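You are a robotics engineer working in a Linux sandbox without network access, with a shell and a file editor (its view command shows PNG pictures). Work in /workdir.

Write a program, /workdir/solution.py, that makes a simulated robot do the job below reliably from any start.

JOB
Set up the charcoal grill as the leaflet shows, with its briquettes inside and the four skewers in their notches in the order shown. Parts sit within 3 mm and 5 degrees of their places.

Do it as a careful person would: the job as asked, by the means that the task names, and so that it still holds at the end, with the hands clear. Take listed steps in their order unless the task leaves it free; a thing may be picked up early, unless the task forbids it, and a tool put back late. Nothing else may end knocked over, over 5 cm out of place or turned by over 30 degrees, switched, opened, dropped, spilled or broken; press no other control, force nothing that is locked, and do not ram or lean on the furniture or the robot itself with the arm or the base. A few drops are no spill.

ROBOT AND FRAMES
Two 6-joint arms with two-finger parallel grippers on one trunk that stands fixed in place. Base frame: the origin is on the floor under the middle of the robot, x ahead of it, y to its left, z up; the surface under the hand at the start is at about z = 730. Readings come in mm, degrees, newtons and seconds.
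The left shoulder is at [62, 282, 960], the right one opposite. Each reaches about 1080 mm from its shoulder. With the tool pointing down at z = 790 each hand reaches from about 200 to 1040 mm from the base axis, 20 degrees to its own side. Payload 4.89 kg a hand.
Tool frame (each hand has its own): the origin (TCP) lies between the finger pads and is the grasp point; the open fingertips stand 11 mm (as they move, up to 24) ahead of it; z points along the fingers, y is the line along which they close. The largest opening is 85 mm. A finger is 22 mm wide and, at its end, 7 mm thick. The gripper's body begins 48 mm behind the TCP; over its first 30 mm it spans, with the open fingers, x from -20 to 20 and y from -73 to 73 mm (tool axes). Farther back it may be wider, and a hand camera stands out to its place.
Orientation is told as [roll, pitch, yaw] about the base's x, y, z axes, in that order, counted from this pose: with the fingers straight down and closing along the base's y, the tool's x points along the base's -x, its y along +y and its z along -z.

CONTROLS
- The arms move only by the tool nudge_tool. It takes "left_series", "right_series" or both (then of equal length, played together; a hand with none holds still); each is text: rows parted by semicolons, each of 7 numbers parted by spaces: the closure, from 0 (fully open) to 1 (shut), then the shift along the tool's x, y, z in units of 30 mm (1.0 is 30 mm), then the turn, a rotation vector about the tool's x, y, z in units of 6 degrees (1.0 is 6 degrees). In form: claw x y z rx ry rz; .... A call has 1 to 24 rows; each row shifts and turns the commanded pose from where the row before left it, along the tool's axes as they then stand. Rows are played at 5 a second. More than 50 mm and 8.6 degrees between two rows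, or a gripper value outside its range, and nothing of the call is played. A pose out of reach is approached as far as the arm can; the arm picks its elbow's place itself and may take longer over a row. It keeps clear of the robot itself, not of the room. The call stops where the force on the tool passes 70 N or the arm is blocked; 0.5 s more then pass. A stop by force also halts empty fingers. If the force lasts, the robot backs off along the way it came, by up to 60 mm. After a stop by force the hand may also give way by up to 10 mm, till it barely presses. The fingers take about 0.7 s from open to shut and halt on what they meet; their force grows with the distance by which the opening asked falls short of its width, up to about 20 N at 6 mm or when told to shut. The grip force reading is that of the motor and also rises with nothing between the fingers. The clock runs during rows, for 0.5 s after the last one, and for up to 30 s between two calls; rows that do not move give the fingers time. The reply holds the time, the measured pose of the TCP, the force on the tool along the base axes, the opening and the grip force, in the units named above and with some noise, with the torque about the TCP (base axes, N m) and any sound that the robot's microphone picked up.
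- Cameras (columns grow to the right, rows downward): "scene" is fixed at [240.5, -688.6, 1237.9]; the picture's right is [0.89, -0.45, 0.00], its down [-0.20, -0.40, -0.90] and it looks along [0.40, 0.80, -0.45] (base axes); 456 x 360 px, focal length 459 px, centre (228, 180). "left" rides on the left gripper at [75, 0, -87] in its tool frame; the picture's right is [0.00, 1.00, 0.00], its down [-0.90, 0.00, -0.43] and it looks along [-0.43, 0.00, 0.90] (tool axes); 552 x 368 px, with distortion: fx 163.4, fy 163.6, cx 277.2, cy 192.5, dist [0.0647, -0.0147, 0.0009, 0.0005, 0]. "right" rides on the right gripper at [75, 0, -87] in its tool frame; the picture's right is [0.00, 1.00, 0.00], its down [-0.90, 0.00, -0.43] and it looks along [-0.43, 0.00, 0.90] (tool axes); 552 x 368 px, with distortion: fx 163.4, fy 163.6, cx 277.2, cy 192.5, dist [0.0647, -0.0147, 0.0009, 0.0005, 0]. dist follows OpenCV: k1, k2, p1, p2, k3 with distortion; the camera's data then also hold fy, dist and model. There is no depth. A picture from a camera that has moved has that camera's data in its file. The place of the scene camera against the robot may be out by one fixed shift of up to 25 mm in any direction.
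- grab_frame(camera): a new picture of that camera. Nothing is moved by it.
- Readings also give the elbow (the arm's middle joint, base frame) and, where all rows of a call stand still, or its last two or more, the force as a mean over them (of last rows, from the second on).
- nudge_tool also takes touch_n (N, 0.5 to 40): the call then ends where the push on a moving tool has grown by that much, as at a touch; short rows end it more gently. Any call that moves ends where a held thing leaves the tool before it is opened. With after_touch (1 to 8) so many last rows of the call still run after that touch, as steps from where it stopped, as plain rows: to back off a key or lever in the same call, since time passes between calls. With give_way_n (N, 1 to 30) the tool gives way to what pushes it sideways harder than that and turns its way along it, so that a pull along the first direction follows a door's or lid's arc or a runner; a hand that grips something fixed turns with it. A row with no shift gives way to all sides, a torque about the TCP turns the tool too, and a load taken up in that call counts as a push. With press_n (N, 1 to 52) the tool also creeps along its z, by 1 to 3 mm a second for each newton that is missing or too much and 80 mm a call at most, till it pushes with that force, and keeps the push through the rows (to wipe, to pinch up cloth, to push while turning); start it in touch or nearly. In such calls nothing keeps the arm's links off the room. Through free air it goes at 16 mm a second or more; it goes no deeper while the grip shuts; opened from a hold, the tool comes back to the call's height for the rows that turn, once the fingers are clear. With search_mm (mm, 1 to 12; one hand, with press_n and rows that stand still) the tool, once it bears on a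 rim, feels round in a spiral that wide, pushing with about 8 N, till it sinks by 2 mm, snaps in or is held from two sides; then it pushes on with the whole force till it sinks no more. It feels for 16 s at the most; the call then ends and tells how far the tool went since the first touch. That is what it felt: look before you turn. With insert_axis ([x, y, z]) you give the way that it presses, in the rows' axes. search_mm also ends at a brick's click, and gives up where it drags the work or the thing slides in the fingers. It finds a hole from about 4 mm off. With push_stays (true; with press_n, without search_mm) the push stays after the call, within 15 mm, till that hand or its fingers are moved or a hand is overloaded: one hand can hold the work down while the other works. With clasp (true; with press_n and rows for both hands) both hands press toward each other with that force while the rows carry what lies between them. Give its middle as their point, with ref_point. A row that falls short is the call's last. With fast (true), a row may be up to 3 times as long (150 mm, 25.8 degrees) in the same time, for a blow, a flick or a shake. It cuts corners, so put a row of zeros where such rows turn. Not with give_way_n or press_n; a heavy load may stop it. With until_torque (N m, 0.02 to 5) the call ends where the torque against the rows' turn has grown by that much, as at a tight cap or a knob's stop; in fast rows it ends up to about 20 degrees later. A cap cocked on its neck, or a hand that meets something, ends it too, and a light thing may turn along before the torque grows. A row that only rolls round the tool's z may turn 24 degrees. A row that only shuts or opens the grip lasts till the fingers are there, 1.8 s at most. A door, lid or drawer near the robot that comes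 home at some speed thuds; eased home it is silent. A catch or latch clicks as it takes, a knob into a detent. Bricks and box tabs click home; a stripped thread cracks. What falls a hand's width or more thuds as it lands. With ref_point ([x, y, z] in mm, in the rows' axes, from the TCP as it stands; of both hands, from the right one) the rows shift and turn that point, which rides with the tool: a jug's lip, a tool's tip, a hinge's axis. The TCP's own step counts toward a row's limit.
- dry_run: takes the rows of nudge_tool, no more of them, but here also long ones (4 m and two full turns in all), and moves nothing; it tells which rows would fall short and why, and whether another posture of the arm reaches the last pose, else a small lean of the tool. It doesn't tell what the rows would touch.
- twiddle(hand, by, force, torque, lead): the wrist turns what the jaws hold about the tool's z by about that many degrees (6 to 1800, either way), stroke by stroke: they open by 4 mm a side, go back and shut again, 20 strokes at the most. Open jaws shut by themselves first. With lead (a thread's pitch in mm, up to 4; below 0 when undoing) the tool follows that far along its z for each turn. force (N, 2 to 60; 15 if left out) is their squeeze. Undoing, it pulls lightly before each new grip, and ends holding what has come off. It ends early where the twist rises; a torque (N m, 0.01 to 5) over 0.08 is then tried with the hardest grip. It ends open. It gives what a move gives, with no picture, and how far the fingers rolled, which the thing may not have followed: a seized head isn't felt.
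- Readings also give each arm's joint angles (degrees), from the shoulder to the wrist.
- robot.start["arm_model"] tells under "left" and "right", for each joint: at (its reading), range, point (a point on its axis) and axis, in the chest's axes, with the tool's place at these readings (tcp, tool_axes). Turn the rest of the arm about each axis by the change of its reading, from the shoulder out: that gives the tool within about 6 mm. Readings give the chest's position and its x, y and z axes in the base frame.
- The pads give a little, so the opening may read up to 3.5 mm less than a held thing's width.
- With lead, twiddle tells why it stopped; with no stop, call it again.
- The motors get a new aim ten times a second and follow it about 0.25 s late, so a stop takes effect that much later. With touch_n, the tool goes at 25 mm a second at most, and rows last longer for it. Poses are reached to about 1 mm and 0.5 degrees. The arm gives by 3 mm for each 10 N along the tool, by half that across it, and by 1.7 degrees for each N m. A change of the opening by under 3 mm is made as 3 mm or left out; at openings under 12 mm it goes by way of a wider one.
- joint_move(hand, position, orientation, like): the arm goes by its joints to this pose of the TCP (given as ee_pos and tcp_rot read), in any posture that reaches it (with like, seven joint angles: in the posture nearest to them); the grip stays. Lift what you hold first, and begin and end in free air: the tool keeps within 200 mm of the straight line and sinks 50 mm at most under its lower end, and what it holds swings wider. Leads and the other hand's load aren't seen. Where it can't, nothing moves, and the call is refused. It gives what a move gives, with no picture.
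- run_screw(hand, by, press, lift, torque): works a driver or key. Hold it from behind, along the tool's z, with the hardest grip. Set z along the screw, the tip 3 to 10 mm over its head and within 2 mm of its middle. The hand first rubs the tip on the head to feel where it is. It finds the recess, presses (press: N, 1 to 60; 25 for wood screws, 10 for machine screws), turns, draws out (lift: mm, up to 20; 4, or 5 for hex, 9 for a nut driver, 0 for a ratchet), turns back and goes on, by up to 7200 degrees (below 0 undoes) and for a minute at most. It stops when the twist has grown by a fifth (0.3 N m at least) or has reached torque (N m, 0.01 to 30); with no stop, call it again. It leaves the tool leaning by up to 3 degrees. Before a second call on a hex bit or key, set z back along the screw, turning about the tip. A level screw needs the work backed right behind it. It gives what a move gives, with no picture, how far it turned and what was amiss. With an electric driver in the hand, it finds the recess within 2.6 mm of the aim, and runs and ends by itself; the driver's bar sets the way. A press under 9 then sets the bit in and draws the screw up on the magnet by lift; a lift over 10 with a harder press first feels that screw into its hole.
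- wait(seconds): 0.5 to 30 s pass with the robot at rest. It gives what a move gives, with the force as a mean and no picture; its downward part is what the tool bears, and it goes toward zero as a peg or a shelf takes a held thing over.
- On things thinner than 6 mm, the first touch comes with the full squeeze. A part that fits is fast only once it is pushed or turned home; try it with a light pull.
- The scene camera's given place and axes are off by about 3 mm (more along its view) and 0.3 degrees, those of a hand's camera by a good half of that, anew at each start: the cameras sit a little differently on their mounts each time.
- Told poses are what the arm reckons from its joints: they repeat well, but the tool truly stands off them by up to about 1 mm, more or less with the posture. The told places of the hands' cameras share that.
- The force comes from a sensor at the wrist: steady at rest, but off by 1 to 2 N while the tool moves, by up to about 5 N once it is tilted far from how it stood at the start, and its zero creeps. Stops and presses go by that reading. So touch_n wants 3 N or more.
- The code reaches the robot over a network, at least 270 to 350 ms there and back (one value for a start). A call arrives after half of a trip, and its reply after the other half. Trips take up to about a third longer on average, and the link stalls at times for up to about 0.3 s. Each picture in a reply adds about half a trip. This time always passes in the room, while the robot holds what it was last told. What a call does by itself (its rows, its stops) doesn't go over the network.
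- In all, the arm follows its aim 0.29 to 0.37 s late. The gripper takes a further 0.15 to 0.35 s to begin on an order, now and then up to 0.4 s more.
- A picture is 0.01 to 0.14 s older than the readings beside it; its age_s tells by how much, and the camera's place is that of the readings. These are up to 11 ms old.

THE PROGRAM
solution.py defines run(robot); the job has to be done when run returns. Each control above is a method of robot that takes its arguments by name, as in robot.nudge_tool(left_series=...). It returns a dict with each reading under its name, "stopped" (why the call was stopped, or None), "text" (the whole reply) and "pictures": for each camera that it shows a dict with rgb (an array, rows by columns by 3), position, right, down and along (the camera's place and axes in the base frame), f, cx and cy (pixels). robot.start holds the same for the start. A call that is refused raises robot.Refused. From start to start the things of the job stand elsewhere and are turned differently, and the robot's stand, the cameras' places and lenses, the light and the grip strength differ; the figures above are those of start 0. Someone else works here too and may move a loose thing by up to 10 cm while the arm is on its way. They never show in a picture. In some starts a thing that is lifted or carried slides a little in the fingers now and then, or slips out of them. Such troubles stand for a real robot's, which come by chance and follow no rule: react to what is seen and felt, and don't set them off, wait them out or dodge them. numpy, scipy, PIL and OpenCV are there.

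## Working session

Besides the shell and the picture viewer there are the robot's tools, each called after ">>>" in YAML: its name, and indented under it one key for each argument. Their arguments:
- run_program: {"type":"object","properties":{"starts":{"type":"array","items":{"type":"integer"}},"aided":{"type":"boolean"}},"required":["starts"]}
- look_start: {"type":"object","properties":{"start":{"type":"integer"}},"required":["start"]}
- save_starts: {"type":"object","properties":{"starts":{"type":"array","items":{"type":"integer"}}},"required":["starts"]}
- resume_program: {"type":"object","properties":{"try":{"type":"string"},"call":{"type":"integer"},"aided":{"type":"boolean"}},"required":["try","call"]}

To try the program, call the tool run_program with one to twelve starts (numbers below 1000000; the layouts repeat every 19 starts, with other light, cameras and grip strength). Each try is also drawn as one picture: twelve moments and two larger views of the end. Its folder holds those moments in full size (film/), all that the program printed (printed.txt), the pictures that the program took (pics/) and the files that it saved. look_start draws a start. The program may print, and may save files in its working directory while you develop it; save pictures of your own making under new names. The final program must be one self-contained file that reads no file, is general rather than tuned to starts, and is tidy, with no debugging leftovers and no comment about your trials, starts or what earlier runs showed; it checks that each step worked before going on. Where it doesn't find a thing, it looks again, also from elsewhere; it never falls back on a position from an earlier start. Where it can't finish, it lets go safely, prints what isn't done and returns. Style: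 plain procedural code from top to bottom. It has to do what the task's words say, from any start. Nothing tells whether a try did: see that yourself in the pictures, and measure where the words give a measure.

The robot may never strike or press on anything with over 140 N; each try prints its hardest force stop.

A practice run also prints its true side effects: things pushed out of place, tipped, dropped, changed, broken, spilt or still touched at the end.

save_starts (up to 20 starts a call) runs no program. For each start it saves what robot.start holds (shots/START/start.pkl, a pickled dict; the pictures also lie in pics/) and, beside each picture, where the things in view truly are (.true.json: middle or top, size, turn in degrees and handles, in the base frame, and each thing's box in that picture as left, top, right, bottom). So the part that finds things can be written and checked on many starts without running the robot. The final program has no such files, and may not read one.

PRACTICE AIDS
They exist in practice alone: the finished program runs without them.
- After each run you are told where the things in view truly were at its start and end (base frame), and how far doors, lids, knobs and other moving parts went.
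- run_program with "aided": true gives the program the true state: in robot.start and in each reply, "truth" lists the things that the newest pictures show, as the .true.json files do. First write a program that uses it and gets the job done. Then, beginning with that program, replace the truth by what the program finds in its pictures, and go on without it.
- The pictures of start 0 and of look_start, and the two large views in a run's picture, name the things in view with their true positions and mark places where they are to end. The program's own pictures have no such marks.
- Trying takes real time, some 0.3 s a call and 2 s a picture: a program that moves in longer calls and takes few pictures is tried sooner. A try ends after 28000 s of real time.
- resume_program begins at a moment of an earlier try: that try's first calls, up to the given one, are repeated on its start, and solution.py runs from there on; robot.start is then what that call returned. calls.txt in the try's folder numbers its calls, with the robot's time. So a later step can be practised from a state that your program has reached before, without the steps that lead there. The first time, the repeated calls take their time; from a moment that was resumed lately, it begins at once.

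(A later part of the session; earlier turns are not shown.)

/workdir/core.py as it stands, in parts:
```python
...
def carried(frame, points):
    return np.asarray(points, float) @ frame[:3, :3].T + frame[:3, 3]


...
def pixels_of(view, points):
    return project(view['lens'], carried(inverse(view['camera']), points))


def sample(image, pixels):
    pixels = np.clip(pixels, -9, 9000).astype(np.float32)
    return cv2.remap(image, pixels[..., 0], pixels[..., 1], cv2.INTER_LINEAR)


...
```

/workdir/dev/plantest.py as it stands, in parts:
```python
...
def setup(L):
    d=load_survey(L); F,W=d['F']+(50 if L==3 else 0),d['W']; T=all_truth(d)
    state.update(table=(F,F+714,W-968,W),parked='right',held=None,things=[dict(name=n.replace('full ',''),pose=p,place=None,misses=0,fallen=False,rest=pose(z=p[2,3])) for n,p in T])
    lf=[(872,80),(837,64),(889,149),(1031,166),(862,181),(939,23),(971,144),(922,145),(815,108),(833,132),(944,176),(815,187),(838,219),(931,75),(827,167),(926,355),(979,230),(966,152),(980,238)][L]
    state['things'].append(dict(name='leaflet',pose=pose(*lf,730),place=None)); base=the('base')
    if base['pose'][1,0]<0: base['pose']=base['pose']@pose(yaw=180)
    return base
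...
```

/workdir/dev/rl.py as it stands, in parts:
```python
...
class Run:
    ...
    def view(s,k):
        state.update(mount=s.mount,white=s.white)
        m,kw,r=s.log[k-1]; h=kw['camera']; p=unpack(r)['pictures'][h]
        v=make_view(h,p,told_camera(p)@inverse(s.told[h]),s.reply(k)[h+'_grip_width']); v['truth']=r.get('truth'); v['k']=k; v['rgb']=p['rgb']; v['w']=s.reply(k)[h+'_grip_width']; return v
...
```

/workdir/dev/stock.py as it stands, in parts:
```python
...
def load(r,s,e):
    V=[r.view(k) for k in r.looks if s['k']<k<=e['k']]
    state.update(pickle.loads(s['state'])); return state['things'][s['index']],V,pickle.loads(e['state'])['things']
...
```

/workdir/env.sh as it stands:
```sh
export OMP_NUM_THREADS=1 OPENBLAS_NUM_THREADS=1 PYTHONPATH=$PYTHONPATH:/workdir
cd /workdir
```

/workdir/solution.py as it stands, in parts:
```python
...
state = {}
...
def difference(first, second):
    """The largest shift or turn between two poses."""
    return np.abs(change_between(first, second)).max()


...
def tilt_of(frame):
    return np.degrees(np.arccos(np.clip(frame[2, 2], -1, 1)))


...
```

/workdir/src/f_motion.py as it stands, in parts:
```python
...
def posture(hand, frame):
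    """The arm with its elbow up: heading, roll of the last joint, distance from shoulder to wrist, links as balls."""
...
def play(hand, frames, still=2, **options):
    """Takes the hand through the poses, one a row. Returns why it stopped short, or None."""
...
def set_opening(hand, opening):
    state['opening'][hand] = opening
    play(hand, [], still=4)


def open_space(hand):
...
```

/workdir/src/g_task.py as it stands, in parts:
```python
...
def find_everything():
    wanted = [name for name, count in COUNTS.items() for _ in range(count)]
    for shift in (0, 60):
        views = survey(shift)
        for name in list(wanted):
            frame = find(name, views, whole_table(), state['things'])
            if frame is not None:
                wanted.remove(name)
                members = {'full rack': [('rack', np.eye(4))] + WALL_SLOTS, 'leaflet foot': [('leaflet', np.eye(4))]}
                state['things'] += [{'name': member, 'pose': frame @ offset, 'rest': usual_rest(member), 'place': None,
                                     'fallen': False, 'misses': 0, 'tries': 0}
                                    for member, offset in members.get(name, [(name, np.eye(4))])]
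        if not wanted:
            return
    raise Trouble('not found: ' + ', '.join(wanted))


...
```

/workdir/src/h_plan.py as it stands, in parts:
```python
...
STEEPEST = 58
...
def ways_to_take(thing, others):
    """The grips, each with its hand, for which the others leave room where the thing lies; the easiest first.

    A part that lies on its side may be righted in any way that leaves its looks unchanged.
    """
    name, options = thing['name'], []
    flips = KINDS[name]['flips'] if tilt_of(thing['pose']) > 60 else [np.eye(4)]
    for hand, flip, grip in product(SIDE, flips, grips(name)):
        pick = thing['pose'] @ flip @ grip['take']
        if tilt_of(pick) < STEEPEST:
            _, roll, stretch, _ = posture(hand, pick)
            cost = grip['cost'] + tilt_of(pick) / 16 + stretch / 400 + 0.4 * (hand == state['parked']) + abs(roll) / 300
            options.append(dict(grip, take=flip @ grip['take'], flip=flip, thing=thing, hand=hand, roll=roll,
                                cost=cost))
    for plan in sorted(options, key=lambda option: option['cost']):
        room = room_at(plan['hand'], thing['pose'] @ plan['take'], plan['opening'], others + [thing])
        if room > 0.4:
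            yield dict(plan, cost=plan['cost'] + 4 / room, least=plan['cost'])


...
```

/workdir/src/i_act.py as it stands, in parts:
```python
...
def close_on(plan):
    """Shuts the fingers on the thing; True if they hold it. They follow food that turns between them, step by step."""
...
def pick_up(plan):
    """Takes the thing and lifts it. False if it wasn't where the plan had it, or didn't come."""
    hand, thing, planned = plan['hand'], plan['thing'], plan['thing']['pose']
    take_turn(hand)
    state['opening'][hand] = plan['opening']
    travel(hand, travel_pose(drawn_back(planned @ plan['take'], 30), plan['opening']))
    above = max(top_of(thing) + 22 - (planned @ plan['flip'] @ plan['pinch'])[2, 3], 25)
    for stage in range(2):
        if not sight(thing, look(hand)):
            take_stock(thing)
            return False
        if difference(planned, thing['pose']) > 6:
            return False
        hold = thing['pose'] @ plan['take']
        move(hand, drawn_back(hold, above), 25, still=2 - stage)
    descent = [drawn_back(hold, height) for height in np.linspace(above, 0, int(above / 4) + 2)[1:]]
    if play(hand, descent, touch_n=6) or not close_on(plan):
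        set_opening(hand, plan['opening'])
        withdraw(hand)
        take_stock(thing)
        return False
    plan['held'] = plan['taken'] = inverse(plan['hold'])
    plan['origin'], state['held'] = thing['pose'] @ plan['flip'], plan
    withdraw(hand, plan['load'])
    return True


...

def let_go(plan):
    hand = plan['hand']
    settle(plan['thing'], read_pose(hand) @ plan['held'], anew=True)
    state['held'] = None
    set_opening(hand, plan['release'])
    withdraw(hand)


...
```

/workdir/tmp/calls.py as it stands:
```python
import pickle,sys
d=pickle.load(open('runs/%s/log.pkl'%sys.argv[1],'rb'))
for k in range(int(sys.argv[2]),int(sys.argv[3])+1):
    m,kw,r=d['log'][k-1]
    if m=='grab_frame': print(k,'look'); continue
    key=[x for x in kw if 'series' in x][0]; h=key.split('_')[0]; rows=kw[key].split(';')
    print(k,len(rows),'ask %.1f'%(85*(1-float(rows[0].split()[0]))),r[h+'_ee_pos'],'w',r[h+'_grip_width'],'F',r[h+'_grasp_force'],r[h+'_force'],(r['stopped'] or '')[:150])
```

View /workdir/tmp/m.png

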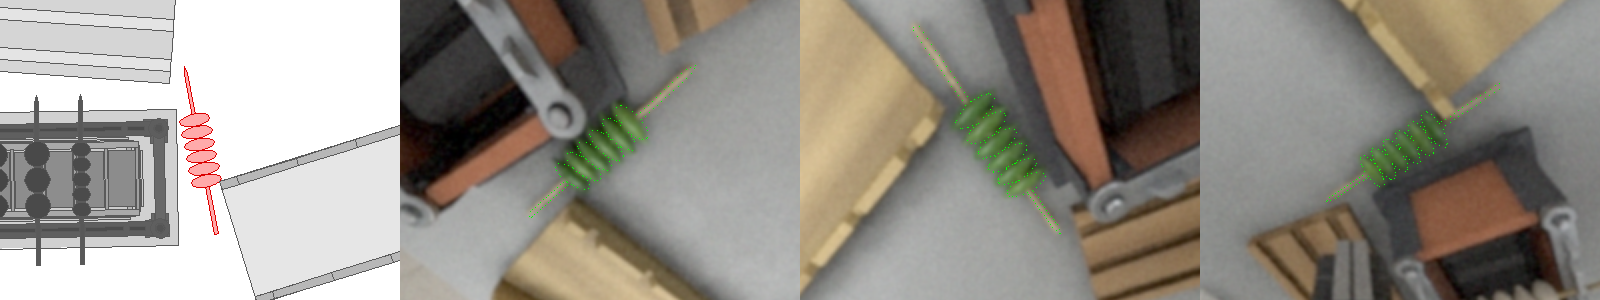

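```bash
cd /workdir && . ./env.sh && python tmp/calls.py 023_start510 517 523; python tmp/calls.py 023_start510 537 543; python - <<'E'
import pickle
d=pickle.load(open('runs/023_start510/log.pkl','rb'))
for k in range(517,543):
    m,kw,r=d['log'][k-1]
    if 'press_n' in kw: print(k,r['text'][:1200].replace('\n',' | ')[-500:])
E
```

```text
517 24 ask 0.0 [671.6, -43.0, 886.1] w 0.0 F 16.2 [0.0, 0.8, 0.7] 
518 24 ask 0.0 [671.8, -42.3, 787.7] w 0.0 F 16.3 [-0.4, 0.0, 0.9] 
519 11 ask 0.0 [671.7, -42.5, 766.1] w 0.0 F 16.6 [-0.1, 0.1, 1.2] stopped in row 9 (left hand): the force on the tool changed by as much as was asked; the commanded pose now lies on the row's line, as far along as th
520 19 ask 0.0 [757.4, -69.7, 755.0] w 0.0 F 16.5 [-4.5, 1.0, 8.2] 
521 5 ask 0.0 [757.8, -69.0, 779.8] w 0.0 F 16.3 [0.0, -0.1, 0.3] 
522 8 ask 0.0 [757.2, -69.7, 883.2] w 0.0 F 16.3 [0.4, 0.6, 0.4] 
523 24 ask 0.0 [345.5, 379.0, 1075.2] w 0.0 F 16.2 [-0.5, -0.6, -0.4] 
537 4 ask 0.0 [693.1, -45.7, 883.2] w 0.0 F 16.0 [0.2, 0.6, 0.2] 
538 24 ask 0.0 [693.2, -45.4, 785.1] w 0.0 F 16.3 [0.2, 0.1, 0.2] 
539 11 ask 0.0 [693.2, -45.3, 766.5] w 0.0 F 16.5 [0.2, 0.0, 1.0] stopped in row 7 (left hand): the force on the tool changed by as much as was asked; the commanded pose now lies on the row's line, as far along as th
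540 12 ask 0.0 [723.5, -84.6, 755.4] w 0.0 F 16.6 [-2.5, 4.0, 8.7] 
541 5 ask 0.0 [722.9, -85.1, 779.2] w 0.0 F 16.6 [0.2, 0.8, 0.0] 
542 8 ask 0.0 [722.9, -85.3, 882.3] w 0.0 F 16.0 [0.3, 0.2, -0.4] 
543 24 ask 0.0 [367.7, 352.3, 1062.7] w 0.0 F 15.7 [0.0, 0.0, -0.1] 
520 .4, -400.3, 1081.2] | right_tcp_rot: [0.0, 0.1, 0.0] | right_force: [-0.4, 0.2, 0.0] | right_mean force: [-0.36, 0.27, -0.21] | right_ft_torque: [-0.01, -0.05, -0.02] | right_grip_width: 0.0 | right_grasp_force: 13.8 | right_joint angles: [-24.1, -34.3, 0.0, 122.5, 88.1, 90.0, -24.0] | right_elbow: [-156.0, -316.0, 1311.0] | left joints allow a turn about the tool's z of: [80.0, -260.0] | chest position: [-0.5, -0.1, 960.1] | chest axes: [[1.0, 0.0, 0.0003], [0.0, 1.0, 0.0], [-0.0003, 0.0, 1.0]]
540 400.6, 1083.6] | right_tcp_rot: [0.1, 0.5, 0.0] | right_force: [-0.1, 0.2, -0.1] | right_mean force: [-0.18, 0.15, -0.18] | right_ft_torque: [-0.01, 0.0, -0.01] | right_grip_width: 0.0 | right_grasp_force: 14.1 | right_joint angles: [-23.9, -33.6, 0.0, 121.8, 87.6, 90.1, -23.9] | right_elbow: [-152.0, -317.9, 1314.0] | left joints allow a turn about the tool's z of: [60.0, -280.0] | chest position: [-0.4, 0.0, 960.1] | chest axes: [[1.0, 0.0, 0.0003], [0.0, 1.0, -0.0001], [-0.0003, 0.0001, 1.0]]
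```

```bash
cd /workdir && . ./env.sh && cat > tmp/e.py <<'E'
from dev.sub import sub
sub('src/f_motion.py',
('''    state['opening'][hand] = opening
    play(hand, [], still=4)
''','''    state['opening'][hand] = opening
    if play(hand, [], still=4):
        play(hand, [], still=4)
'''))
sub('src/g_task.py',
("""                                     'fallen': False, 'misses': 0, 'tries': 0}""","""                                     'fallen': False, 'misses': 0, 'tries': 0, 'failed grips': []}"""))
sub('src/h_plan.py',
('''    A part that lies on its side may be righted in any way that leaves its looks unchanged.
''','''    A part that lies on its side may be righted in any way that leaves its looks unchanged.
    A grip that has failed more than once counts as harder.
'''),
('''        pick = thing['pose'] @ flip @ grip['take']
        if tilt_of(pick) < STEEPEST:
            _, roll, stretch, _ = posture(hand, pick)
            cost = grip['cost'] + tilt_of(pick) / 16 + stretch / 400 + 0.4 * (hand == state['parked']) + abs(roll) / 300
            options.append(dict(grip, take=flip @ grip['take'], flip=flip, thing=thing, hand=hand, roll=roll,
                                cost=cost))
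''','''        take = flip @ grip['take']
        pick = thing['pose'] @ take
        if tilt_of(pick) < STEEPEST:
            _, roll, stretch, _ = posture(hand, pick)
            cost = grip['cost'] + tilt_of(pick) / 16 + stretch / 400 + 0.4 * (hand == state['parked']) + abs(roll) / 300
            cost += 3 * max(sum(difference(take, failed) < 10 for failed in thing['failed grips']) - 1, 0)
            options.append(dict(grip, take=take, flip=flip, thing=thing, hand=hand, roll=roll, cost=cost))
'''))
sub('src/i_act.py',
('''    if play(hand, descent, touch_n=6) or not close_on(plan):
''','''    if play(hand, descent, touch_n=6) or not close_on(plan):
        thing['failed grips'].append(plan['take'])
'''),
('''            let_go(plan)
            thing.update(fallen=True''','''            let_go(plan)
            thing['failed grips'].append(plan['take'])
            thing.update(fallen=True'''))
E
python tmp/e.py && sed -i "s/misses=0,fallen=False,/misses=0,fallen=False,**{'failed grips':[]},/" dev/plantest.py && python dev/plantest.py 0 3 | cut -c1-250 && ./build.sh final && python -c "
import ast;t=ast.parse(open('solution.py').read());print('ok')" && grep -n "open(\|pickle\|truth" solution.py; sed -n '/^def pick_up/,/^def sight_in_hand/p' solution.py
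```

```text
0  pa:l/3 gr:l8>8/5 br:l/3 br:r/4 br:l/4 br:l/4 br:l16>16/6 sh:l/3 sh:l8>8/4 lo:l/3 lo:l/3 ra:r/4 ra:r/3 to:r/3 sh:r/2 ga:r/2 pe:r23>23/7 10s
3  pa:l/3 gr:l/4 br:l/3 br:l8>8/5 br:l/4 br:l24>24/7 RELAYbr:l32>32/8 br:l/4 sh:l/3 sh:l/3 lo:l/3 lo:l/3 ra:r/4 ra:r21>16/10 to:r/3 sh:r32>32/8 ga:r/2 pe:r23>23/7 12s
1638 core.py
ok
def pick_up(plan):
    """Takes the thing and lifts it. False if it wasn't where the plan had it, or didn't come."""
    hand, thing, planned = plan['hand'], plan['thing'], plan['thing']['pose']
    take_turn(hand)
    state['opening'][hand] = plan['opening']
    travel(hand, travel_pose(drawn_back(planned @ plan['take'], 30), plan['opening']))
    above = max(top_of(thing) + 22 - (planned @ plan['flip'] @ plan['pinch'])[2, 3], 25)
    for stage in range(2):
        if not sight(thing, look(hand)):
            take_stock(thing)
            return False
        if difference(planned, thing['pose']) > 6:
            return False
        hold = thing['pose'] @ plan['take']
        move(hand, drawn_back(hold, above), 25, still=2 - stage)
    descent = [drawn_back(hold, height) for height in np.linspace(above, 0, int(above / 4) + 2)[1:]]
    if play(hand, descent, touch_n=6) or not close_on(plan):
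        thing['failed grips'].append(plan['take'])
        set_opening(hand, plan['opening'])
        withdraw(hand)
        take_stock(thing)
        return False
    plan['held'] = plan['taken'] = inverse(plan['hold'])
    plan['origin'], state['held'] = thing['pose'] @ plan['flip'], plan
    withdraw(hand, plan['load'])
    return True


def sight_in_hand(plan, view):
```

```bash
cd /workdir && . ./env.sh && cat > tmp/leaf.py <<'E'
from dev.rl import *
ims=[]
for run in sorted(glob.glob('runs/023_*'))+sorted(glob.glob('runs/021_*')):
    r=Run(run[5:]); st=pickle.loads(r.d['states'][0]['state']); L=[t for t in st['things'] if t['name']=='leaflet'][0]['pose']
    v,u=np.mgrid[0:1:200j,0:1:270j]
    P=carried(L,np.dstack([147*(1-v),210-420*u,267*(1-v)]))
    best=None
    for k in r.looks[:14]:
        V=r.view(k); q=pixels_of(V,P); f=sample(V['free'],q)
        area=cv2.contourArea(np.float32([q[0,0],q[0,-1],q[-1,-1],q[-1,0]]))*(f.mean()>0.97)*f.mean()
        if best is None or area>best[0]: best=(area,cv2.remap(V['rgb'],*np.float32(q).transpose(2,0,1),cv2.INTER_CUBIC))
    im=np.ascontiguousarray(best[1][...,::-1]); cv2.putText(im,run[-3:],(2,196),0,0.45,(0,0,255),1); ims.append(im)
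cv2.imwrite('tmp/m.png',np.vstack([np.hstack(ims[i:i+6]) for i in range(0,24,6)]))
E
python tmp/leaf.py; ls shots | tr '\n' ' '
```

```text
0 1 10 11 12 13 14 15 16 17 18 2 3 4 5 6 7 8 9 
```

View /workdir/tmp/m.png

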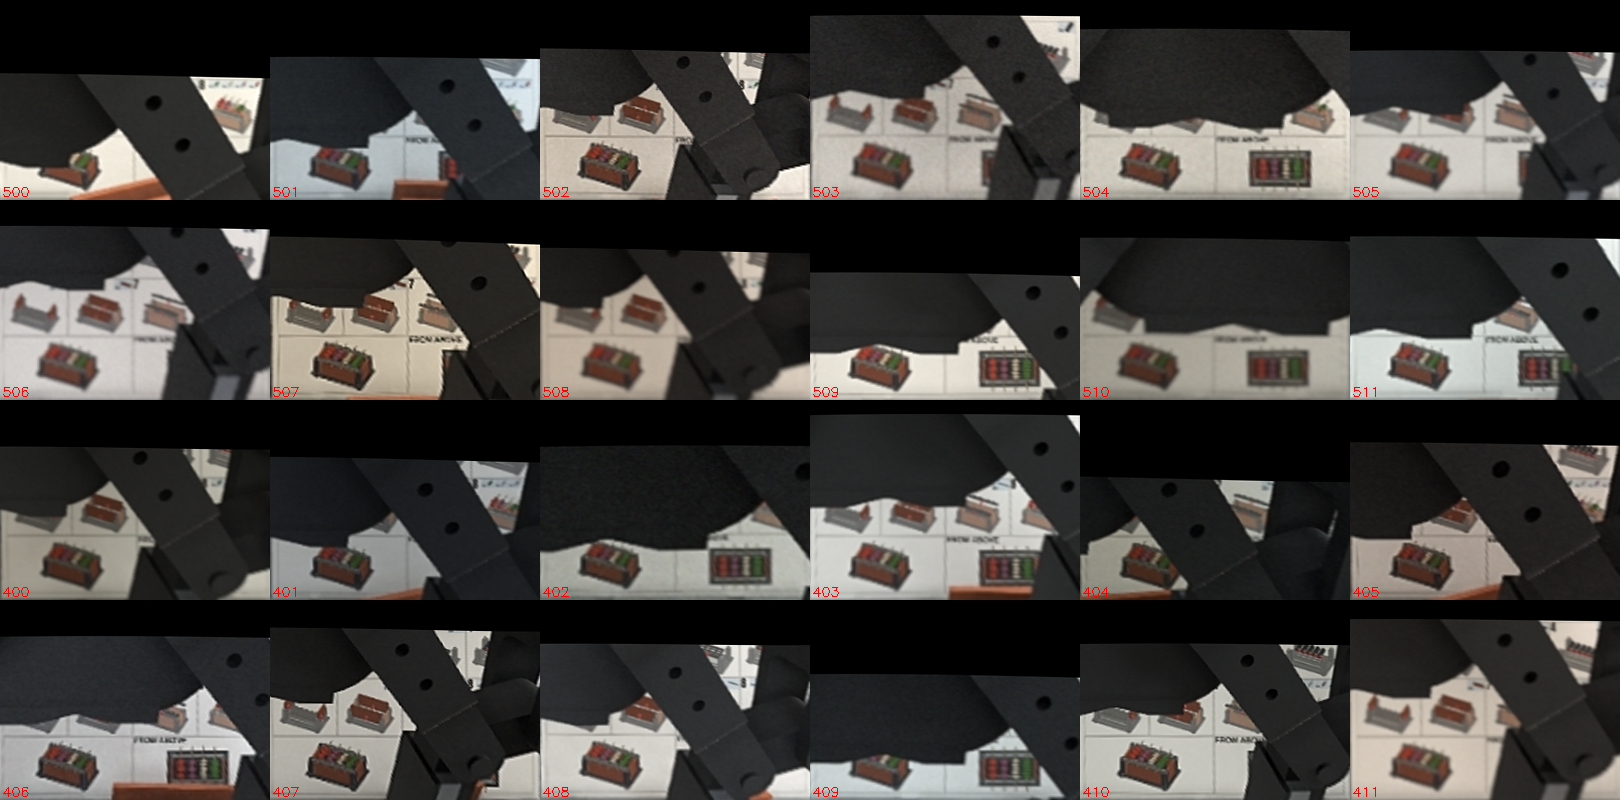

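>>> run_program:
  starts: [600,601,602,603,604,605,606,607,608,609,610,611]

```text
start 600: the program ran to its end; ended at 1030 s after 461 calls; force stops 0; side effects: none; picture: runs/024_start600/film.png
truly, at the start (base frame, mm): grill base middle [522.0, 157.0, 781.0], turned -95.0 degrees; ash pan middle [434.0, 374.0, 739.0], turned 33.0 degrees; fire grate middle [578.0, 381.0, 740.0], turned -90.0 degrees; charcoal briquette middle [689.0, 484.0, 742.0], turned -6.0 degrees; charcoal briquette middle [705.0, 368.0, 742.0], turned -50.0 degrees; charcoal briquette middle [485.0, 524.0, 742.0], turned -155.0 degrees; charcoal briquette middle [621.0, 592.0, 742.0], turned 165.0 degrees; charcoal briquette middle [791.0, 495.0, 742.0], turned -136.0 degrees; long clay wall middle [675.0, 160.0, 773.0], turned -90.0 degrees; short clay wall middle [635.0, 220.0, 773.0], turned -90.0 degrees; long clay wall middle [715.0, 160.0, 773.0], turned -90.0 degrees; short clay wall middle [635.0, 100.0, 773.0], turned -90.0 degrees; notched rail middle [616.0, -117.0, 739.0], turned -86.0 degrees; notched rail middle [693.0, -75.0, 739.0], turned -75.0 degrees; tomato skewer middle [497.0, -156.0, 758.0], turned -89.0 degrees; shallot skewer middle [494.0, -32.0, 758.0], turned -89.0 degrees
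truly, at the end (base frame, mm): grill base middle [522.0, 157.0, 781.0], turned -95.0 degrees; ash pan middle [522.0, 158.0, 759.0], turned 85.0 degrees; fire grate middle [523.0, 157.0, 772.0], turned -95.0 degrees; charcoal briquette middle [520.0, 126.0, 784.0], turned -94.0 degrees; charcoal briquette middle [517.0, 94.0, 784.0], turned -95.0 degrees; charcoal briquette middle [522.0, 157.0, 784.0], turned 86.0 degrees; charcoal briquette middle [525.0, 188.0, 784.0], turned 85.0 degrees; charcoal briquette middle [528.0, 218.0, 784.0], turned -94.0 degrees; long clay wall middle [573.0, 154.0, 785.0], turned -95.0 degrees; short clay wall middle [514.0, 58.0, 785.0], turned 175.0 degrees; long clay wall middle [473.0, 162.0, 785.0], turned -94.0 degrees; short clay wall middle [530.0, 257.0, 785.0], turned -5.0 degrees; notched rail middle [572.0, 153.0, 829.0], turned -95.0 degrees; notched rail middle [473.0, 161.0, 829.0], turned -94.0 degrees; tomato skewer middle [528.0, 223.0, 829.0], turned -95.0 degrees; shallot skewer middle [525.0, 180.0, 829.0], turned -94.0 degrees

start 601: the program ran to its end; ended at 895 s after 412 calls; force stops 0; side effects: none; picture: runs/024_start601/film.png
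truly, at the start (base frame, mm): grill base middle [528.0, 200.0, 781.0], turned -93.0 degrees; ash pan middle [411.0, 433.0, 739.0], turned -78.0 degrees; fire grate middle [654.0, 440.0, 740.0], turned 1.0 degrees; charcoal briquette middle [419.0, 281.0, 742.0], turned 7.0 degrees; charcoal briquette middle [737.0, 544.0, 742.0], turned -78.0 degrees; charcoal briquette middle [496.0, 571.0, 742.0], turned 160.0 degrees; charcoal briquette middle [766.0, 592.0, 742.0], turned 89.0 degrees; charcoal briquette middle [594.0, 555.0, 742.0], turned -65.0 degrees; long clay wall middle [675.0, 210.0, 773.0], turned -90.0 degrees; short clay wall middle [635.0, 270.0, 773.0], turned -90.0 degrees; long clay wall middle [715.0, 210.0, 773.0], turned -90.0 degrees; short clay wall middle [635.0, 150.0, 773.0], turned -90.0 degrees; notched rail middle [803.0, 61.0, 739.0], turned 88.0 degrees; notched rail middle [723.0, -36.0, 739.0], turned -85.0 degrees; tomato skewer middle [589.0, -130.0, 758.0], turned -93.0 degrees; shallot skewer middle [596.0, -6.0, 758.0], turned -93.0 degrees
truly, at the end (base frame, mm): grill base middle [528.0, 200.0, 781.0], turned -93.0 degrees; ash pan middle [529.0, 200.0, 759.0], turned -93.0 degrees; fire grate middle [528.0, 200.0, 772.0], turned -93.0 degrees; charcoal briquette middle [530.0, 264.0, 784.0], turned 87.0 degrees; charcoal briquette middle [527.0, 200.0, 784.0], turned -93.0 degrees; charcoal briquette middle [525.0, 138.0, 784.0], turned 87.0 degrees; charcoal briquette middle [527.0, 169.0, 784.0], turned 87.0 degrees; charcoal briquette middle [529.0, 232.0, 784.0], turned -93.0 degrees; long clay wall middle [578.0, 198.0, 785.0], turned -93.0 degrees; short clay wall middle [523.0, 101.0, 785.0], turned 177.0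 degrees; long clay wall middle [478.0, 202.0, 785.0], turned -93.0 degrees; short clay wall middle [532.0, 300.0, 785.0], turned -3.0 degrees; notched rail middle [478.0, 202.0, 829.0], turned 87.0 degrees; notched rail middle [578.0, 199.0, 829.0], turned -93.0 degrees; tomato skewer middle [532.0, 266.0, 829.0], turned -90.0 degrees; shallot skewer middle [529.0, 222.0, 829.0], turned -93.0 degrees

start 602: the program ran to its end; ended at 994 s after 460 calls; force stops 0; side effects: none; picture: runs/024_start602/film.png
truly, at the start (base frame, mm): grill base middle [613.0, 122.0, 781.0], turned -91.0 degrees; ash pan middle [541.0, 299.0, 739.0], turned -177.0 degrees; fire grate middle [659.0, 463.0, 740.0], turned 175.0 degrees; charcoal briquette middle [496.0, 208.0, 742.0], turned -81.0 degrees; charcoal briquette middle [883.0, 511.0, 742.0], turned 119.0 degrees; charcoal briquette middle [755.0, 316.0, 742.0], turned 59.0 degrees; charcoal briquette middle [884.0, 321.0, 742.0], turned 164.0 degrees; charcoal briquette middle [678.0, 302.0, 742.0], turned -120.0 degrees; long clay wall middle [805.0, 95.0, 773.0], turned -87.0 degrees; short clay wall middle [761.0, 152.0, 773.0], turned -87.0 degrees; long clay wall middle [845.0, 97.0, 773.0], turned -87.0 degrees; short clay wall middle [769.0, 32.0, 773.0], turned -87.0 degrees; notched rail middle [742.0, -183.0, 739.0], turned -87.0 degrees; notched rail middle [816.0, -227.0, 739.0], turned -98.0 degrees; tomato skewer middle [563.0, -192.0, 758.0], turned -96.0 degrees; shallot skewer middle [577.0, -68.0, 758.0], turned -96.0 degrees
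truly, at the end (base frame, mm): grill base middle [613.0, 122.0, 781.0], turned -91.0 degrees; ash pan middle [614.0, 122.0, 759.0], turned 89.0 degrees; fire grate middle [613.0, 122.0, 772.0], turned 89.0 degrees; charcoal briquette middle [612.0, 90.0, 784.0], turned -91.0 degrees; charcoal briquette middle [613.0, 122.0, 784.0], turned 89.0 degrees; charcoal briquette middle [613.0, 153.0, 784.0], turned 89.0 degrees; charcoal briquette middle [611.0, 58.0, 784.0], turned 89.0 degrees; charcoal briquette middle [613.0, 184.0, 784.0], turned -91.0 degrees; long clay wall middle [562.0, 123.0, 785.0], turned -91.0 degrees; short clay wall middle [613.0, 222.0, 785.0], turned -1.0 degrees; long clay wall middle [662.0, 121.0, 785.0], turned -91.0 degrees; short clay wall middle [611.0, 22.0, 785.0], turned -1.0 degrees; notched rail middle [663.0, 121.0, 829.0], turned -91.0 degrees; notched rail middle [563.0, 123.0, 829.0], turned -91.0 degrees; tomato skewer middle [613.0, 188.0, 829.0], turned -91.0 degrees; shallot skewer middle [613.0, 144.0, 829.0], turned -90.0 degrees

start 603: the program ran to its end; ended at 1169 s after 544 calls; force stops 0; side effects: none; picture: runs/024_start603/film.png
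truly, at the start (base frame, mm): grill base middle [501.0, 163.0, 781.0], turned -93.0 degrees; ash pan middle [401.0, 444.0, 739.0], turned -100.0 degrees; fire grate middle [565.0, 399.0, 740.0], turned -89.0 degrees; charcoal briquette middle [758.0, 188.0, 742.0], turned 143.0 degrees; charcoal briquette middle [665.0, 457.0, 742.0], turned 15.0 degrees; charcoal briquette middle [553.0, 539.0, 742.0], turned 164.0 degrees; charcoal briquette middle [710.0, 355.0, 742.0], turned 152.0 degrees; charcoal briquette middle [737.0, 478.0, 742.0], turned -117.0 degrees; long clay wall middle [656.0, 171.0, 773.0], turned -91.0 degrees; short clay wall middle [617.0, 232.0, 773.0], turned -91.0 degrees; long clay wall middle [696.0, 171.0, 773.0], turned -91.0 degrees; short clay wall middle [616.0, 112.0, 773.0], turned -91.0 degrees; notched rail middle [632.0, -137.0, 739.0], turned -89.0 degrees; notched rail middle [729.0, -113.0, 739.0], turned -72.0 degrees; tomato skewer middle [475.0, -170.0, 758.0], turned -69.0 degrees; shallot skewer middle [430.0, -55.0, 758.0], turned -69.0 degrees
truly, at the end (base frame, mm): grill base middle [501.0, 163.0, 781.0], turned -93.0 degrees; ash pan middle [500.0, 164.0, 759.0], turned -94.0 degrees; fire grate middle [501.0, 164.0, 772.0], turned -93.0 degrees; charcoal briquette middle [498.0, 101.0, 784.0], turned 87.0 degrees; charcoal briquette middle [500.0, 163.0, 784.0], turned -94.0 degrees; charcoal briquette middle [502.0, 195.0, 784.0], turned 86.0 degrees; charcoal briquette middle [499.0, 133.0, 784.0], turned 86.0 degrees; charcoal briquette middle [504.0, 228.0, 784.0], turned -93.0 degrees; long clay wall middle [551.0, 160.0, 785.0], turned -93.0 degrees; short clay wall middle [495.0, 63.0, 785.0],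 turned 177.0 degrees; long clay wall middle [451.0, 166.0, 785.0], turned -93.0 degrees; short clay wall middle [506.0, 263.0, 785.0], turned -3.0 degrees; notched rail middle [451.0, 166.0, 829.0], turned -93.0 degrees; notched rail middle [551.0, 159.0, 829.0], turned -94.0 degrees; tomato skewer middle [505.0, 229.0, 829.0], turned -94.0 degrees; shallot skewer middle [502.0, 185.0, 829.0], turned -94.0 degrees

start 604: the program ran to its end; ended at 1323 s after 585 calls; force stops 0; side effects: none; picture: runs/024_start604/film.png
truly, at the start (base frame, mm): grill base middle [586.0, 317.0, 781.0], turned -87.0 degrees; ash pan middle [545.0, 554.0, 739.0], turned -77.0 degrees; fire grate middle [697.0, 542.0, 740.0], turned -102.0 degrees; charcoal briquette middle [801.0, 496.0, 742.0], turned 86.0 degrees; charcoal briquette middle [725.0, 723.0, 742.0], turned 133.0 degrees; charcoal briquette middle [868.0, 538.0, 742.0], turned -12.0 degrees; charcoal briquette middle [594.0, 719.0, 742.0], turned -61.0 degrees; charcoal briquette middle [900.0, 700.0, 742.0], turned 167.0 degrees; long clay wall middle [761.0, 287.0, 773.0], turned -94.0 degrees; short clay wall middle [725.0, 349.0, 773.0], turned -94.0 degrees; long clay wall middle [801.0, 284.0, 773.0], turned -94.0 degrees; short clay wall middle [717.0, 230.0, 773.0], turned -94.0 degrees; notched rail middle [846.0, -5.0, 739.0], turned 168.0 degrees; notched rail middle [869.0, 176.0, 739.0], turned 93.0 degrees; tomato skewer middle [573.0, 23.0, 758.0], turned -93.0 degrees; shallot skewer middle [580.0, 147.0, 758.0], turned -93.0 degrees
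truly, at the end (base frame, mm): grill base middle [586.0, 317.0, 781.0], turned -87.0 degrees; ash pan middle [586.0, 317.0, 759.0], turned -87.0 degrees; fire grate middle [585.0, 317.0, 772.0], turned -88.0 degrees; charcoal briquette middle [583.0, 380.0, 784.0], turned 93.0 degrees; charcoal briquette middle [587.0, 286.0, 784.0], turned 93.0 degrees; charcoal briquette middle [589.0, 255.0, 784.0], turned -87.0 degrees; charcoal briquette middle [584.0, 350.0, 784.0], turned -88.0 degrees; charcoal briquette middle [586.0, 317.0, 784.0], turned 92.0 degrees; long clay wall middle [636.0, 319.0, 785.0], turned -87.0 degrees; short clay wall middle [590.0, 217.0, 785.0], turned -177.0 degrees; long clay wall middle [483.0, 368.0, 745.0], turned -89.0 degrees; short clay wall middle [581.0, 418.0, 785.0], turned 2.0 degrees; notched rail middle [536.0, 315.0, 829.0], turned -88.0 degrees; notched rail middle [636.0, 320.0, 829.0], turned 93.0 degrees; tomato skewer middle [583.0, 383.0, 829.0], turned -87.0 degrees; shallot skewer middle [585.0, 340.0, 829.0], turned -87.0 degrees

start 605: the program ran to its end; ended at 919 s after 420 calls; force stops 0; side effects: none; picture: runs/024_start605/film.png
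truly, at the start (base frame, mm): grill base middle [669.0, 100.0, 781.0], turned -89.0 degrees; ash pan middle [610.0, 321.0, 739.0], turned 103.0 degrees; fire grate middle [741.0, 364.0, 740.0], turned -88.0 degrees; charcoal briquette middle [827.0, 403.0, 742.0], turned -47.0 degrees; charcoal briquette middle [897.0, 318.0, 742.0], turned -173.0 degrees; charcoal briquette middle [624.0, 495.0, 742.0], turned 134.0 degrees; charcoal briquette middle [930.0, 504.0, 742.0], turned 91.0 degrees; charcoal briquette middle [829.0, 480.0, 742.0], turned -78.0 degrees; long clay wall middle [831.0, 95.0, 773.0], turned -94.0 degrees; short clay wall middle [795.0, 158.0, 773.0], turned -94.0 degrees; long clay wall middle [871.0, 92.0, 773.0], turned -94.0 degrees; short clay wall middle [787.0, 38.0, 773.0], turned -94.0 degrees; notched rail middle [777.0, -193.0, 739.0], turned -89.0 degrees; notched rail middle [958.0, -159.0, 739.0], turned -74.0 degrees; tomato skewer middle [641.0, -227.0, 758.0], turned -73.0 degrees; shallot skewer middle [604.0, -108.0, 758.0], turned -73.0 degrees
truly, at the end (base frame, mm): grill base middle [669.0, 100.0, 781.0], turned -89.0 degrees; ash pan middle [670.0, 100.0, 759.0], turned 91.0 degrees; fire grate middle [670.0, 99.0, 772.0], turned -89.0 degrees; charcoal briquette middle [670.0, 69.0, 784.0], turned -89.0 degrees; charcoal briquette middle [670.0, 38.0, 784.0], turned 91.0 degrees; charcoal briquette middle [669.0, 100.0, 784.0], turned 91.0 degrees; charcoal briquette middle [669.0, 131.0, 784.0], turned 91.0 degrees; charcoal briquette middle [668.0, 161.0, 784.0], turned -89.0 degrees; long clay wall middle [720.0, 101.0, 785.0], turned -89.0 degrees; short clay wall middle [667.0, 200.0, 785.0], turned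 1.0 degrees; long clay wall middle [620.0, 99.0, 785.0], turned -89.0 degrees; short clay wall middle [672.0, -1.0, 785.0], turned -179.0 degrees; notched rail middle [719.0, 100.0, 830.0], turned -89.0 degrees; notched rail middle [619.0, 99.0, 829.0], turned -89.0 degrees; tomato skewer middle [667.0, 165.0, 829.0], turned -89.0 degrees; shallot skewer middle [668.0, 121.0, 829.0], turned -89.0 degrees

start 606: the program ran to its end; ended at 1605 s after 618 calls; force stops 0; side effects: none; picture: runs/024_start606/film.png
truly, at the start (base frame, mm): grill base middle [670.0, 107.0, 781.0], turned -89.0 degrees; ash pan middle [597.0, 405.0, 739.0], turned 75.0 degrees; fire grate middle [803.0, 499.0, 740.0], turned 151.0 degrees; charcoal briquette middle [710.0, 341.0, 742.0], turned -71.0 degrees; charcoal briquette middle [817.0, 326.0, 742.0], turned -126.0 degrees; charcoal briquette middle [700.0, 265.0, 742.0], turned -108.0 degrees; charcoal briquette middle [886.0, 350.0, 742.0], turned -174.0 degrees; long clay wall middle [825.0, 110.0, 773.0], turned -90.0 degrees; short clay wall middle [785.0, 170.0, 773.0], turned -90.0 degrees; long clay wall middle [865.0, 110.0, 773.0], turned -90.0 degrees; short clay wall middle [785.0, 50.0, 773.0], turned -90.0 degrees; notched rail middle [785.0, -145.0, 739.0], turned -90.0 degrees; notched rail middle [852.0, -174.0, 739.0], turned -84.0 degrees; tomato skewer middle [671.0, -193.0, 758.0], turned -92.0 degrees; shallot skewer middle [675.0, -69.0, 758.0], turned -92.0 degrees; garlic skewer middle [670.0, -256.0, 758.0], turned -92.0 degrees
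truly, at the end (base frame, mm): grill base middle [670.0, 107.0, 781.0], turned -89.0 degrees; ash pan middle [669.0, 107.0, 759.0], turned 91.0 degrees; fire grate middle [670.0, 107.0, 772.0], turned 91.0 degrees; charcoal briquette middle [668.0, 138.0, 784.0], turned -89.0 degrees; charcoal briquette middle [670.0, 107.0, 784.0], turned -88.0 degrees; charcoal briquette middle [669.0, 169.0, 784.0], turned -89.0 degrees; charcoal briquette middle [670.0, 75.0, 784.0], turned 92.0 degrees; charcoal briquette middle [671.0, 44.0, 784.0], turned 91.0 degrees; long clay wall middle [620.0, 105.0, 785.0], turned -89.0 degrees; short clay wall middle [672.0, 7.0, 785.0], turned -179.0 degrees; long clay wall middle [720.0, 108.0, 785.0], turned -88.0 degrees; short clay wall middle [666.0, 207.0, 785.0], turned 2.0 degrees; notched rail middle [720.0, 108.0, 829.0], turned -89.0 degrees; notched rail middle [620.0, 105.0, 829.0], turned -89.0 degrees; tomato skewer middle [668.0, 173.0, 829.0], turned -88.0 degrees; shallot skewer middle [669.0, 129.0, 829.0], turned -88.0 degrees

start 607: the program ran to its end; ended at 1071 s after 494 calls; force stops 0; side effects: none; picture: runs/024_start607/film.png
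truly, at the start (base frame, mm): grill base middle [655.0, 216.0, 781.0], turned -77.0 degrees; ash pan middle [605.0, 445.0, 739.0], turned -90.0 degrees; fire grate middle [773.0, 473.0, 740.0], turned -115.0 degrees; charcoal briquette middle [515.0, 401.0, 742.0], turned 95.0 degrees; charcoal briquette middle [893.0, 452.0, 742.0], turned 47.0 degrees; charcoal briquette middle [536.0, 584.0, 742.0], turned -27.0 degrees; charcoal briquette middle [608.0, 607.0, 742.0], turned -67.0 degrees; charcoal briquette middle [820.0, 642.0, 742.0], turned -146.0 degrees; long clay wall middle [859.0, 199.0, 773.0], turned -100.0 degrees; short clay wall middle [831.0, 266.0, 773.0], turned -100.0 degrees; long clay wall middle [899.0, 192.0, 773.0], turned -100.0 degrees; short clay wall middle [809.0, 147.0, 773.0], turned -100.0 degrees; notched rail middle [768.0, -55.0, 739.0], turned -85.0 degrees; notched rail middle [880.0, -86.0, 739.0], turned -103.0 degrees; tomato skewer middle [596.0, -116.0, 758.0], turned -96.0 degrees; shallot skewer middle [609.0, 7.0, 758.0], turned -96.0 degrees
truly, at the end (base frame, mm): grill base middle [655.0, 216.0, 781.0], turned -77.0 degrees; ash pan middle [655.0, 215.0, 759.0], turned -77.0 degrees; fire grate middle [655.0, 216.0, 772.0], turned -77.0 degrees; charcoal briquette middle [640.0, 277.0, 784.0], turned 103.0 degrees; charcoal briquette middle [647.0, 247.0, 784.0], turned 103.0 degrees; charcoal briquette middle [662.0, 186.0, 784.0], turned -77.0 degrees; charcoal briquette middle [655.0, 216.0, 784.0], turned -77.0 degrees; charcoal briquette middle [669.0, 155.0, 784.0], turned -77.0 degrees; long clay wall middle [704.0, 227.0, 785.0], turned -77.0 degrees; short clay wall middle [633.0, 314.0, 785.0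], turned -167.0 degrees; long clay wall middle [606.0, 204.0, 785.0], turned -77.0 degrees; short clay wall middle [678.0, 119.0, 785.0], turned -167.0 degrees; notched rail middle [606.0, 205.0, 829.0], turned -77.0 degrees; notched rail middle [704.0, 227.0, 829.0], turned -77.0 degrees; tomato skewer middle [640.0, 280.0, 829.0], turned -77.0 degrees; shallot skewer middle [650.0, 237.0, 829.0], turned -77.0 degrees

start 608: the program ran to its end; ended at 1093 s after 484 calls; force stops 0; side effects: none; picture: runs/024_start608/film.png
truly, at the start (base frame, mm): grill base middle [573.0, 102.0, 781.0], turned -92.0 degrees; ash pan middle [435.0, 304.0, 739.0], turned 95.0 degrees; fire grate middle [583.0, 450.0, 740.0], turned 67.0 degrees; charcoal briquette middle [647.0, -148.0, 742.0], turned 74.0 degrees; charcoal briquette middle [755.0, 392.0, 742.0], turned 50.0 degrees; charcoal briquette middle [861.0, 439.0, 742.0], turned 138.0 degrees; charcoal briquette middle [791.0, 266.0, 742.0], turned 122.0 degrees; charcoal briquette middle [548.0, 268.0, 742.0], turned -115.0 degrees; long clay wall middle [725.0, 110.0, 773.0], turned -90.0 degrees; short clay wall middle [685.0, 170.0, 773.0], turned -90.0 degrees; long clay wall middle [765.0, 110.0, 773.0], turned -90.0 degrees; short clay wall middle [685.0, 50.0, 773.0], turned -90.0 degrees; notched rail middle [823.0, -93.0, 739.0], turned -97.0 degrees; notched rail middle [748.0, -230.0, 739.0], turned -94.0 degrees; tomato skewer middle [510.0, -230.0, 758.0], turned -77.0 degrees; shallot skewer middle [483.0, -109.0, 758.0], turned -77.0 degrees
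truly, at the end (base frame, mm): grill base middle [573.0, 102.0, 781.0], turned -92.0 degrees; ash pan middle [573.0, 102.0, 759.0], turned 88.0 degrees; fire grate middle [573.0, 103.0, 772.0], turned 88.0 degrees; charcoal briquette middle [571.0, 40.0, 784.0], turned 88.0 degrees; charcoal briquette middle [575.0, 133.0, 784.0], turned 88.0 degrees; charcoal briquette middle [573.0, 102.0, 784.0], turned 88.0 degrees; charcoal briquette middle [572.0, 71.0, 784.0], turned 88.0 degrees; charcoal briquette middle [575.0, 164.0, 784.0], turned -92.0 degrees; long clay wall middle [624.0, 102.0, 785.0], turned -92.0 degrees; short clay wall middle [571.0, 2.0, 785.0], turned 178.0 degrees; long clay wall middle [523.0, 104.0, 785.0], turned -92.0 degrees; short clay wall middle [576.0, 203.0, 785.0], turned -2.0 degrees; notched rail middle [623.0, 100.0, 829.0], turned -92.0 degrees; notched rail middle [524.0, 104.0, 829.0], turned -92.0 degrees; tomato skewer middle [576.0, 168.0, 829.0], turned -92.0 degrees; shallot skewer middle [575.0, 124.0, 829.0], turned -92.0 degrees

start 609: the program ran to its end; ended at 958 s after 435 calls; force stops 0; side effects: none; picture: runs/024_start609/film.png
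truly, at the start (base frame, mm): grill base middle [524.0, 126.0, 781.0], turned -94.0 degrees; ash pan middle [388.0, 311.0, 739.0], turned -88.0 degrees; fire grate middle [524.0, 391.0, 740.0], turned -116.0 degrees; charcoal briquette middle [679.0, 447.0, 742.0], turned -2.0 degrees; charcoal briquette middle [842.0, 513.0, 742.0], turned 119.0 degrees; charcoal briquette middle [689.0, 334.0, 742.0], turned 142.0 degrees; charcoal briquette middle [721.0, 261.0, 742.0], turned 90.0 degrees; charcoal briquette middle [783.0, 151.0, 742.0], turned 114.0 degrees; long clay wall middle [675.0, 110.0, 773.0], turned -90.0 degrees; short clay wall middle [635.0, 170.0, 773.0], turned -90.0 degrees; long clay wall middle [715.0, 110.0, 773.0], turned -90.0 degrees; short clay wall middle [635.0, 50.0, 773.0], turned -90.0 degrees; notched rail middle [634.0, -149.0, 739.0], turned -91.0 degrees; notched rail middle [689.0, -178.0, 739.0], turned -82.0 degrees; tomato skewer middle [495.0, -229.0, 758.0], turned -75.0 degrees; shallot skewer middle [463.0, -109.0, 758.0], turned -75.0 degrees
truly, at the end (base frame, mm): grill base middle [524.0, 126.0, 781.0], turned -94.0 degrees; ash pan middle [525.0, 126.0, 759.0], turned -94.0 degrees; fire grate middle [524.0, 126.0, 772.0], turned -93.0 degrees; charcoal briquette middle [524.0, 126.0, 784.0], turned -94.0 degrees; charcoal briquette middle [526.0, 158.0, 784.0], turned 86.0 degrees; charcoal briquette middle [519.0, 63.0, 784.0], turned 86.0 degrees; charcoal briquette middle [527.0, 189.0, 784.0], turned 86.0 degrees; charcoal briquette middle [522.0, 95.0, 784.0], turned 86.0 degrees; long clay wall middle [474.0, 131.0, 785.0], turned -94.0 degrees; short clay wall middle [529.0, 227.0, 785.0], turned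 -4.0 degrees; long clay wall middle [574.0, 124.0, 785.0], turned -94.0 degrees; short clay wall middle [516.0, 26.0, 785.0], turned -4.0 degrees; notched rail middle [474.0, 129.0, 830.0], turned -94.0 degrees; notched rail middle [574.0, 122.0, 829.0], turned -94.0 degrees; tomato skewer middle [529.0, 192.0, 829.0], turned -94.0 degrees; shallot skewer middle [526.0, 148.0, 829.0], turned -94.0 degrees

start 610: the program ran to its end; ended at 1078 s after 493 calls; force stops 0; side effects: none; picture: runs/024_start610/film.png
truly, at the start (base frame, mm): grill base middle [563.0, 195.0, 781.0], turned -85.0 degrees; ash pan middle [477.0, 429.0, 739.0], turned -124.0 degrees; fire grate middle [617.0, 527.0, 740.0], turned -95.0 degrees; charcoal briquette middle [438.0, 274.0, 742.0], turned 33.0 degrees; charcoal briquette middle [880.0, 508.0, 742.0], turned -155.0 degrees; charcoal briquette middle [614.0, 388.0, 742.0], turned 42.0 degrees; charcoal briquette middle [820.0, 490.0, 742.0], turned 16.0 degrees; charcoal briquette middle [723.0, 477.0, 742.0], turned 67.0 degrees; long clay wall middle [752.0, 239.0, 773.0], turned -72.0 degrees; short clay wall middle [696.0, 284.0, 773.0], turned -72.0 degrees; long clay wall middle [791.0, 251.0, 773.0], turned -72.0 degrees; short clay wall middle [732.0, 169.0, 773.0], turned -72.0 degrees; notched rail middle [699.0, -111.0, 739.0], turned -79.0 degrees; notched rail middle [854.0, -139.0, 739.0], turned 88.0 degrees; tomato skewer middle [540.0, -151.0, 758.0], turned -64.0 degrees; shallot skewer middle [486.0, -40.0, 758.0], turned -64.0 degrees
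truly, at the end (base frame, mm): grill base middle [563.0, 195.0, 781.0], turned -85.0 degrees; ash pan middle [562.0, 195.0, 759.0], turned -85.0 degrees; fire grate middle [564.0, 194.0, 772.0], turned -85.0 degrees; charcoal briquette middle [558.0, 256.0, 784.0], turned 95.0 degrees; charcoal briquette middle [566.0, 165.0, 784.0], turned 95.0 degrees; charcoal briquette middle [561.0, 226.0, 784.0], turned 95.0 degrees; charcoal briquette middle [569.0, 132.0, 784.0], turned -85.0 degrees; charcoal briquette middle [563.0, 195.0, 784.0], turned 94.0 degrees; long clay wall middle [513.0, 190.0, 785.0], turned -85.0 degrees; short clay wall middle [554.0, 294.0, 785.0], turned 5.0 degrees; long clay wall middle [613.0, 199.0, 785.0], turned -85.0 degrees; short clay wall middle [571.0, 95.0, 785.0], turned 5.0 degrees; notched rail middle [514.0, 190.0, 829.0], turned -85.0 degrees; notched rail middle [613.0, 200.0, 829.0], turned 95.0 degrees; tomato skewer middle [556.0, 260.0, 829.0], turned -83.0 degrees; shallot skewer middle [561.0, 216.0, 829.0], turned -85.0 degrees

start 611: the program ran to its end; ended at 1241 s after 538 calls; force stops 0; side effects: none; picture: runs/024_start611/film.png
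truly, at the start (base frame, mm): grill base middle [659.0, 151.0, 781.0], turned 82.0 degrees; ash pan middle [596.0, 406.0, 739.0], turned 90.0 degrees; fire grate middle [715.0, 389.0, 740.0], turned -98.0 degrees; charcoal briquette middle [843.0, 529.0, 742.0], turned 136.0 degrees; charcoal briquette middle [832.0, 382.0, 742.0], turned 102.0 degrees; charcoal briquette middle [933.0, 395.0, 742.0], turned -100.0 degrees; charcoal briquette middle [991.0, 540.0, 742.0], turned -41.0 degrees; long clay wall middle [847.0, 200.0, 773.0], turned -93.0 degrees; short clay wall middle [810.0, 262.0, 773.0], turned -93.0 degrees; long clay wall middle [887.0, 198.0, 773.0], turned -93.0 degrees; short clay wall middle [804.0, 142.0, 773.0], turned -93.0 degrees; notched rail middle [819.0, -123.0, 739.0], turned -103.0 degrees; notched rail middle [974.0, -144.0, 739.0], turned -79.0 degrees; tomato skewer middle [664.0, -140.0, 758.0], turned -91.0 degrees; shallot skewer middle [666.0, -16.0, 758.0], turned -91.0 degrees; garlic skewer middle [664.0, -203.0, 758.0], turned -91.0 degrees
truly, at the end (base frame, mm): grill base middle [659.0, 151.0, 781.0], turned 82.0 degrees; ash pan middle [660.0, 151.0, 759.0], turned 82.0 degrees; fire grate middle [659.0, 151.0, 772.0], turned -99.0 degrees; charcoal briquette middle [654.0, 120.0, 784.0], turned 82.0 degrees; charcoal briquette middle [651.0, 89.0, 784.0], turned 81.0 degrees; charcoal briquette middle [669.0, 215.0, 784.0], turned -99.0 degrees; charcoal briquette middle [665.0, 182.0, 784.0], turned -99.0 degrees; charcoal briquette middle [660.0, 150.0, 784.0], turned -99.0 degrees; long clay wall middle [708.0, 143.0, 785.0], turned -98.0 degrees; short clay wall middle [645.0, 52.0, 785.0], turned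 172.0 degrees; long clay wall middle [610.0, 159.0, 785.0], turned 82.0 degrees; short clay wall middle [673.0, 250.0, 785.0], turned -9.0 degrees; notched rail middle [709.0, 144.0, 829.0], turned -98.0 degrees; notched rail middle [610.0, 158.0, 829.0], turned -98.0 degrees; tomato skewer middle [669.0, 216.0, 829.0], turned -98.0 degrees; shallot skewer middle [662.0, 173.0, 829.0], turned -99.0 degrees
```

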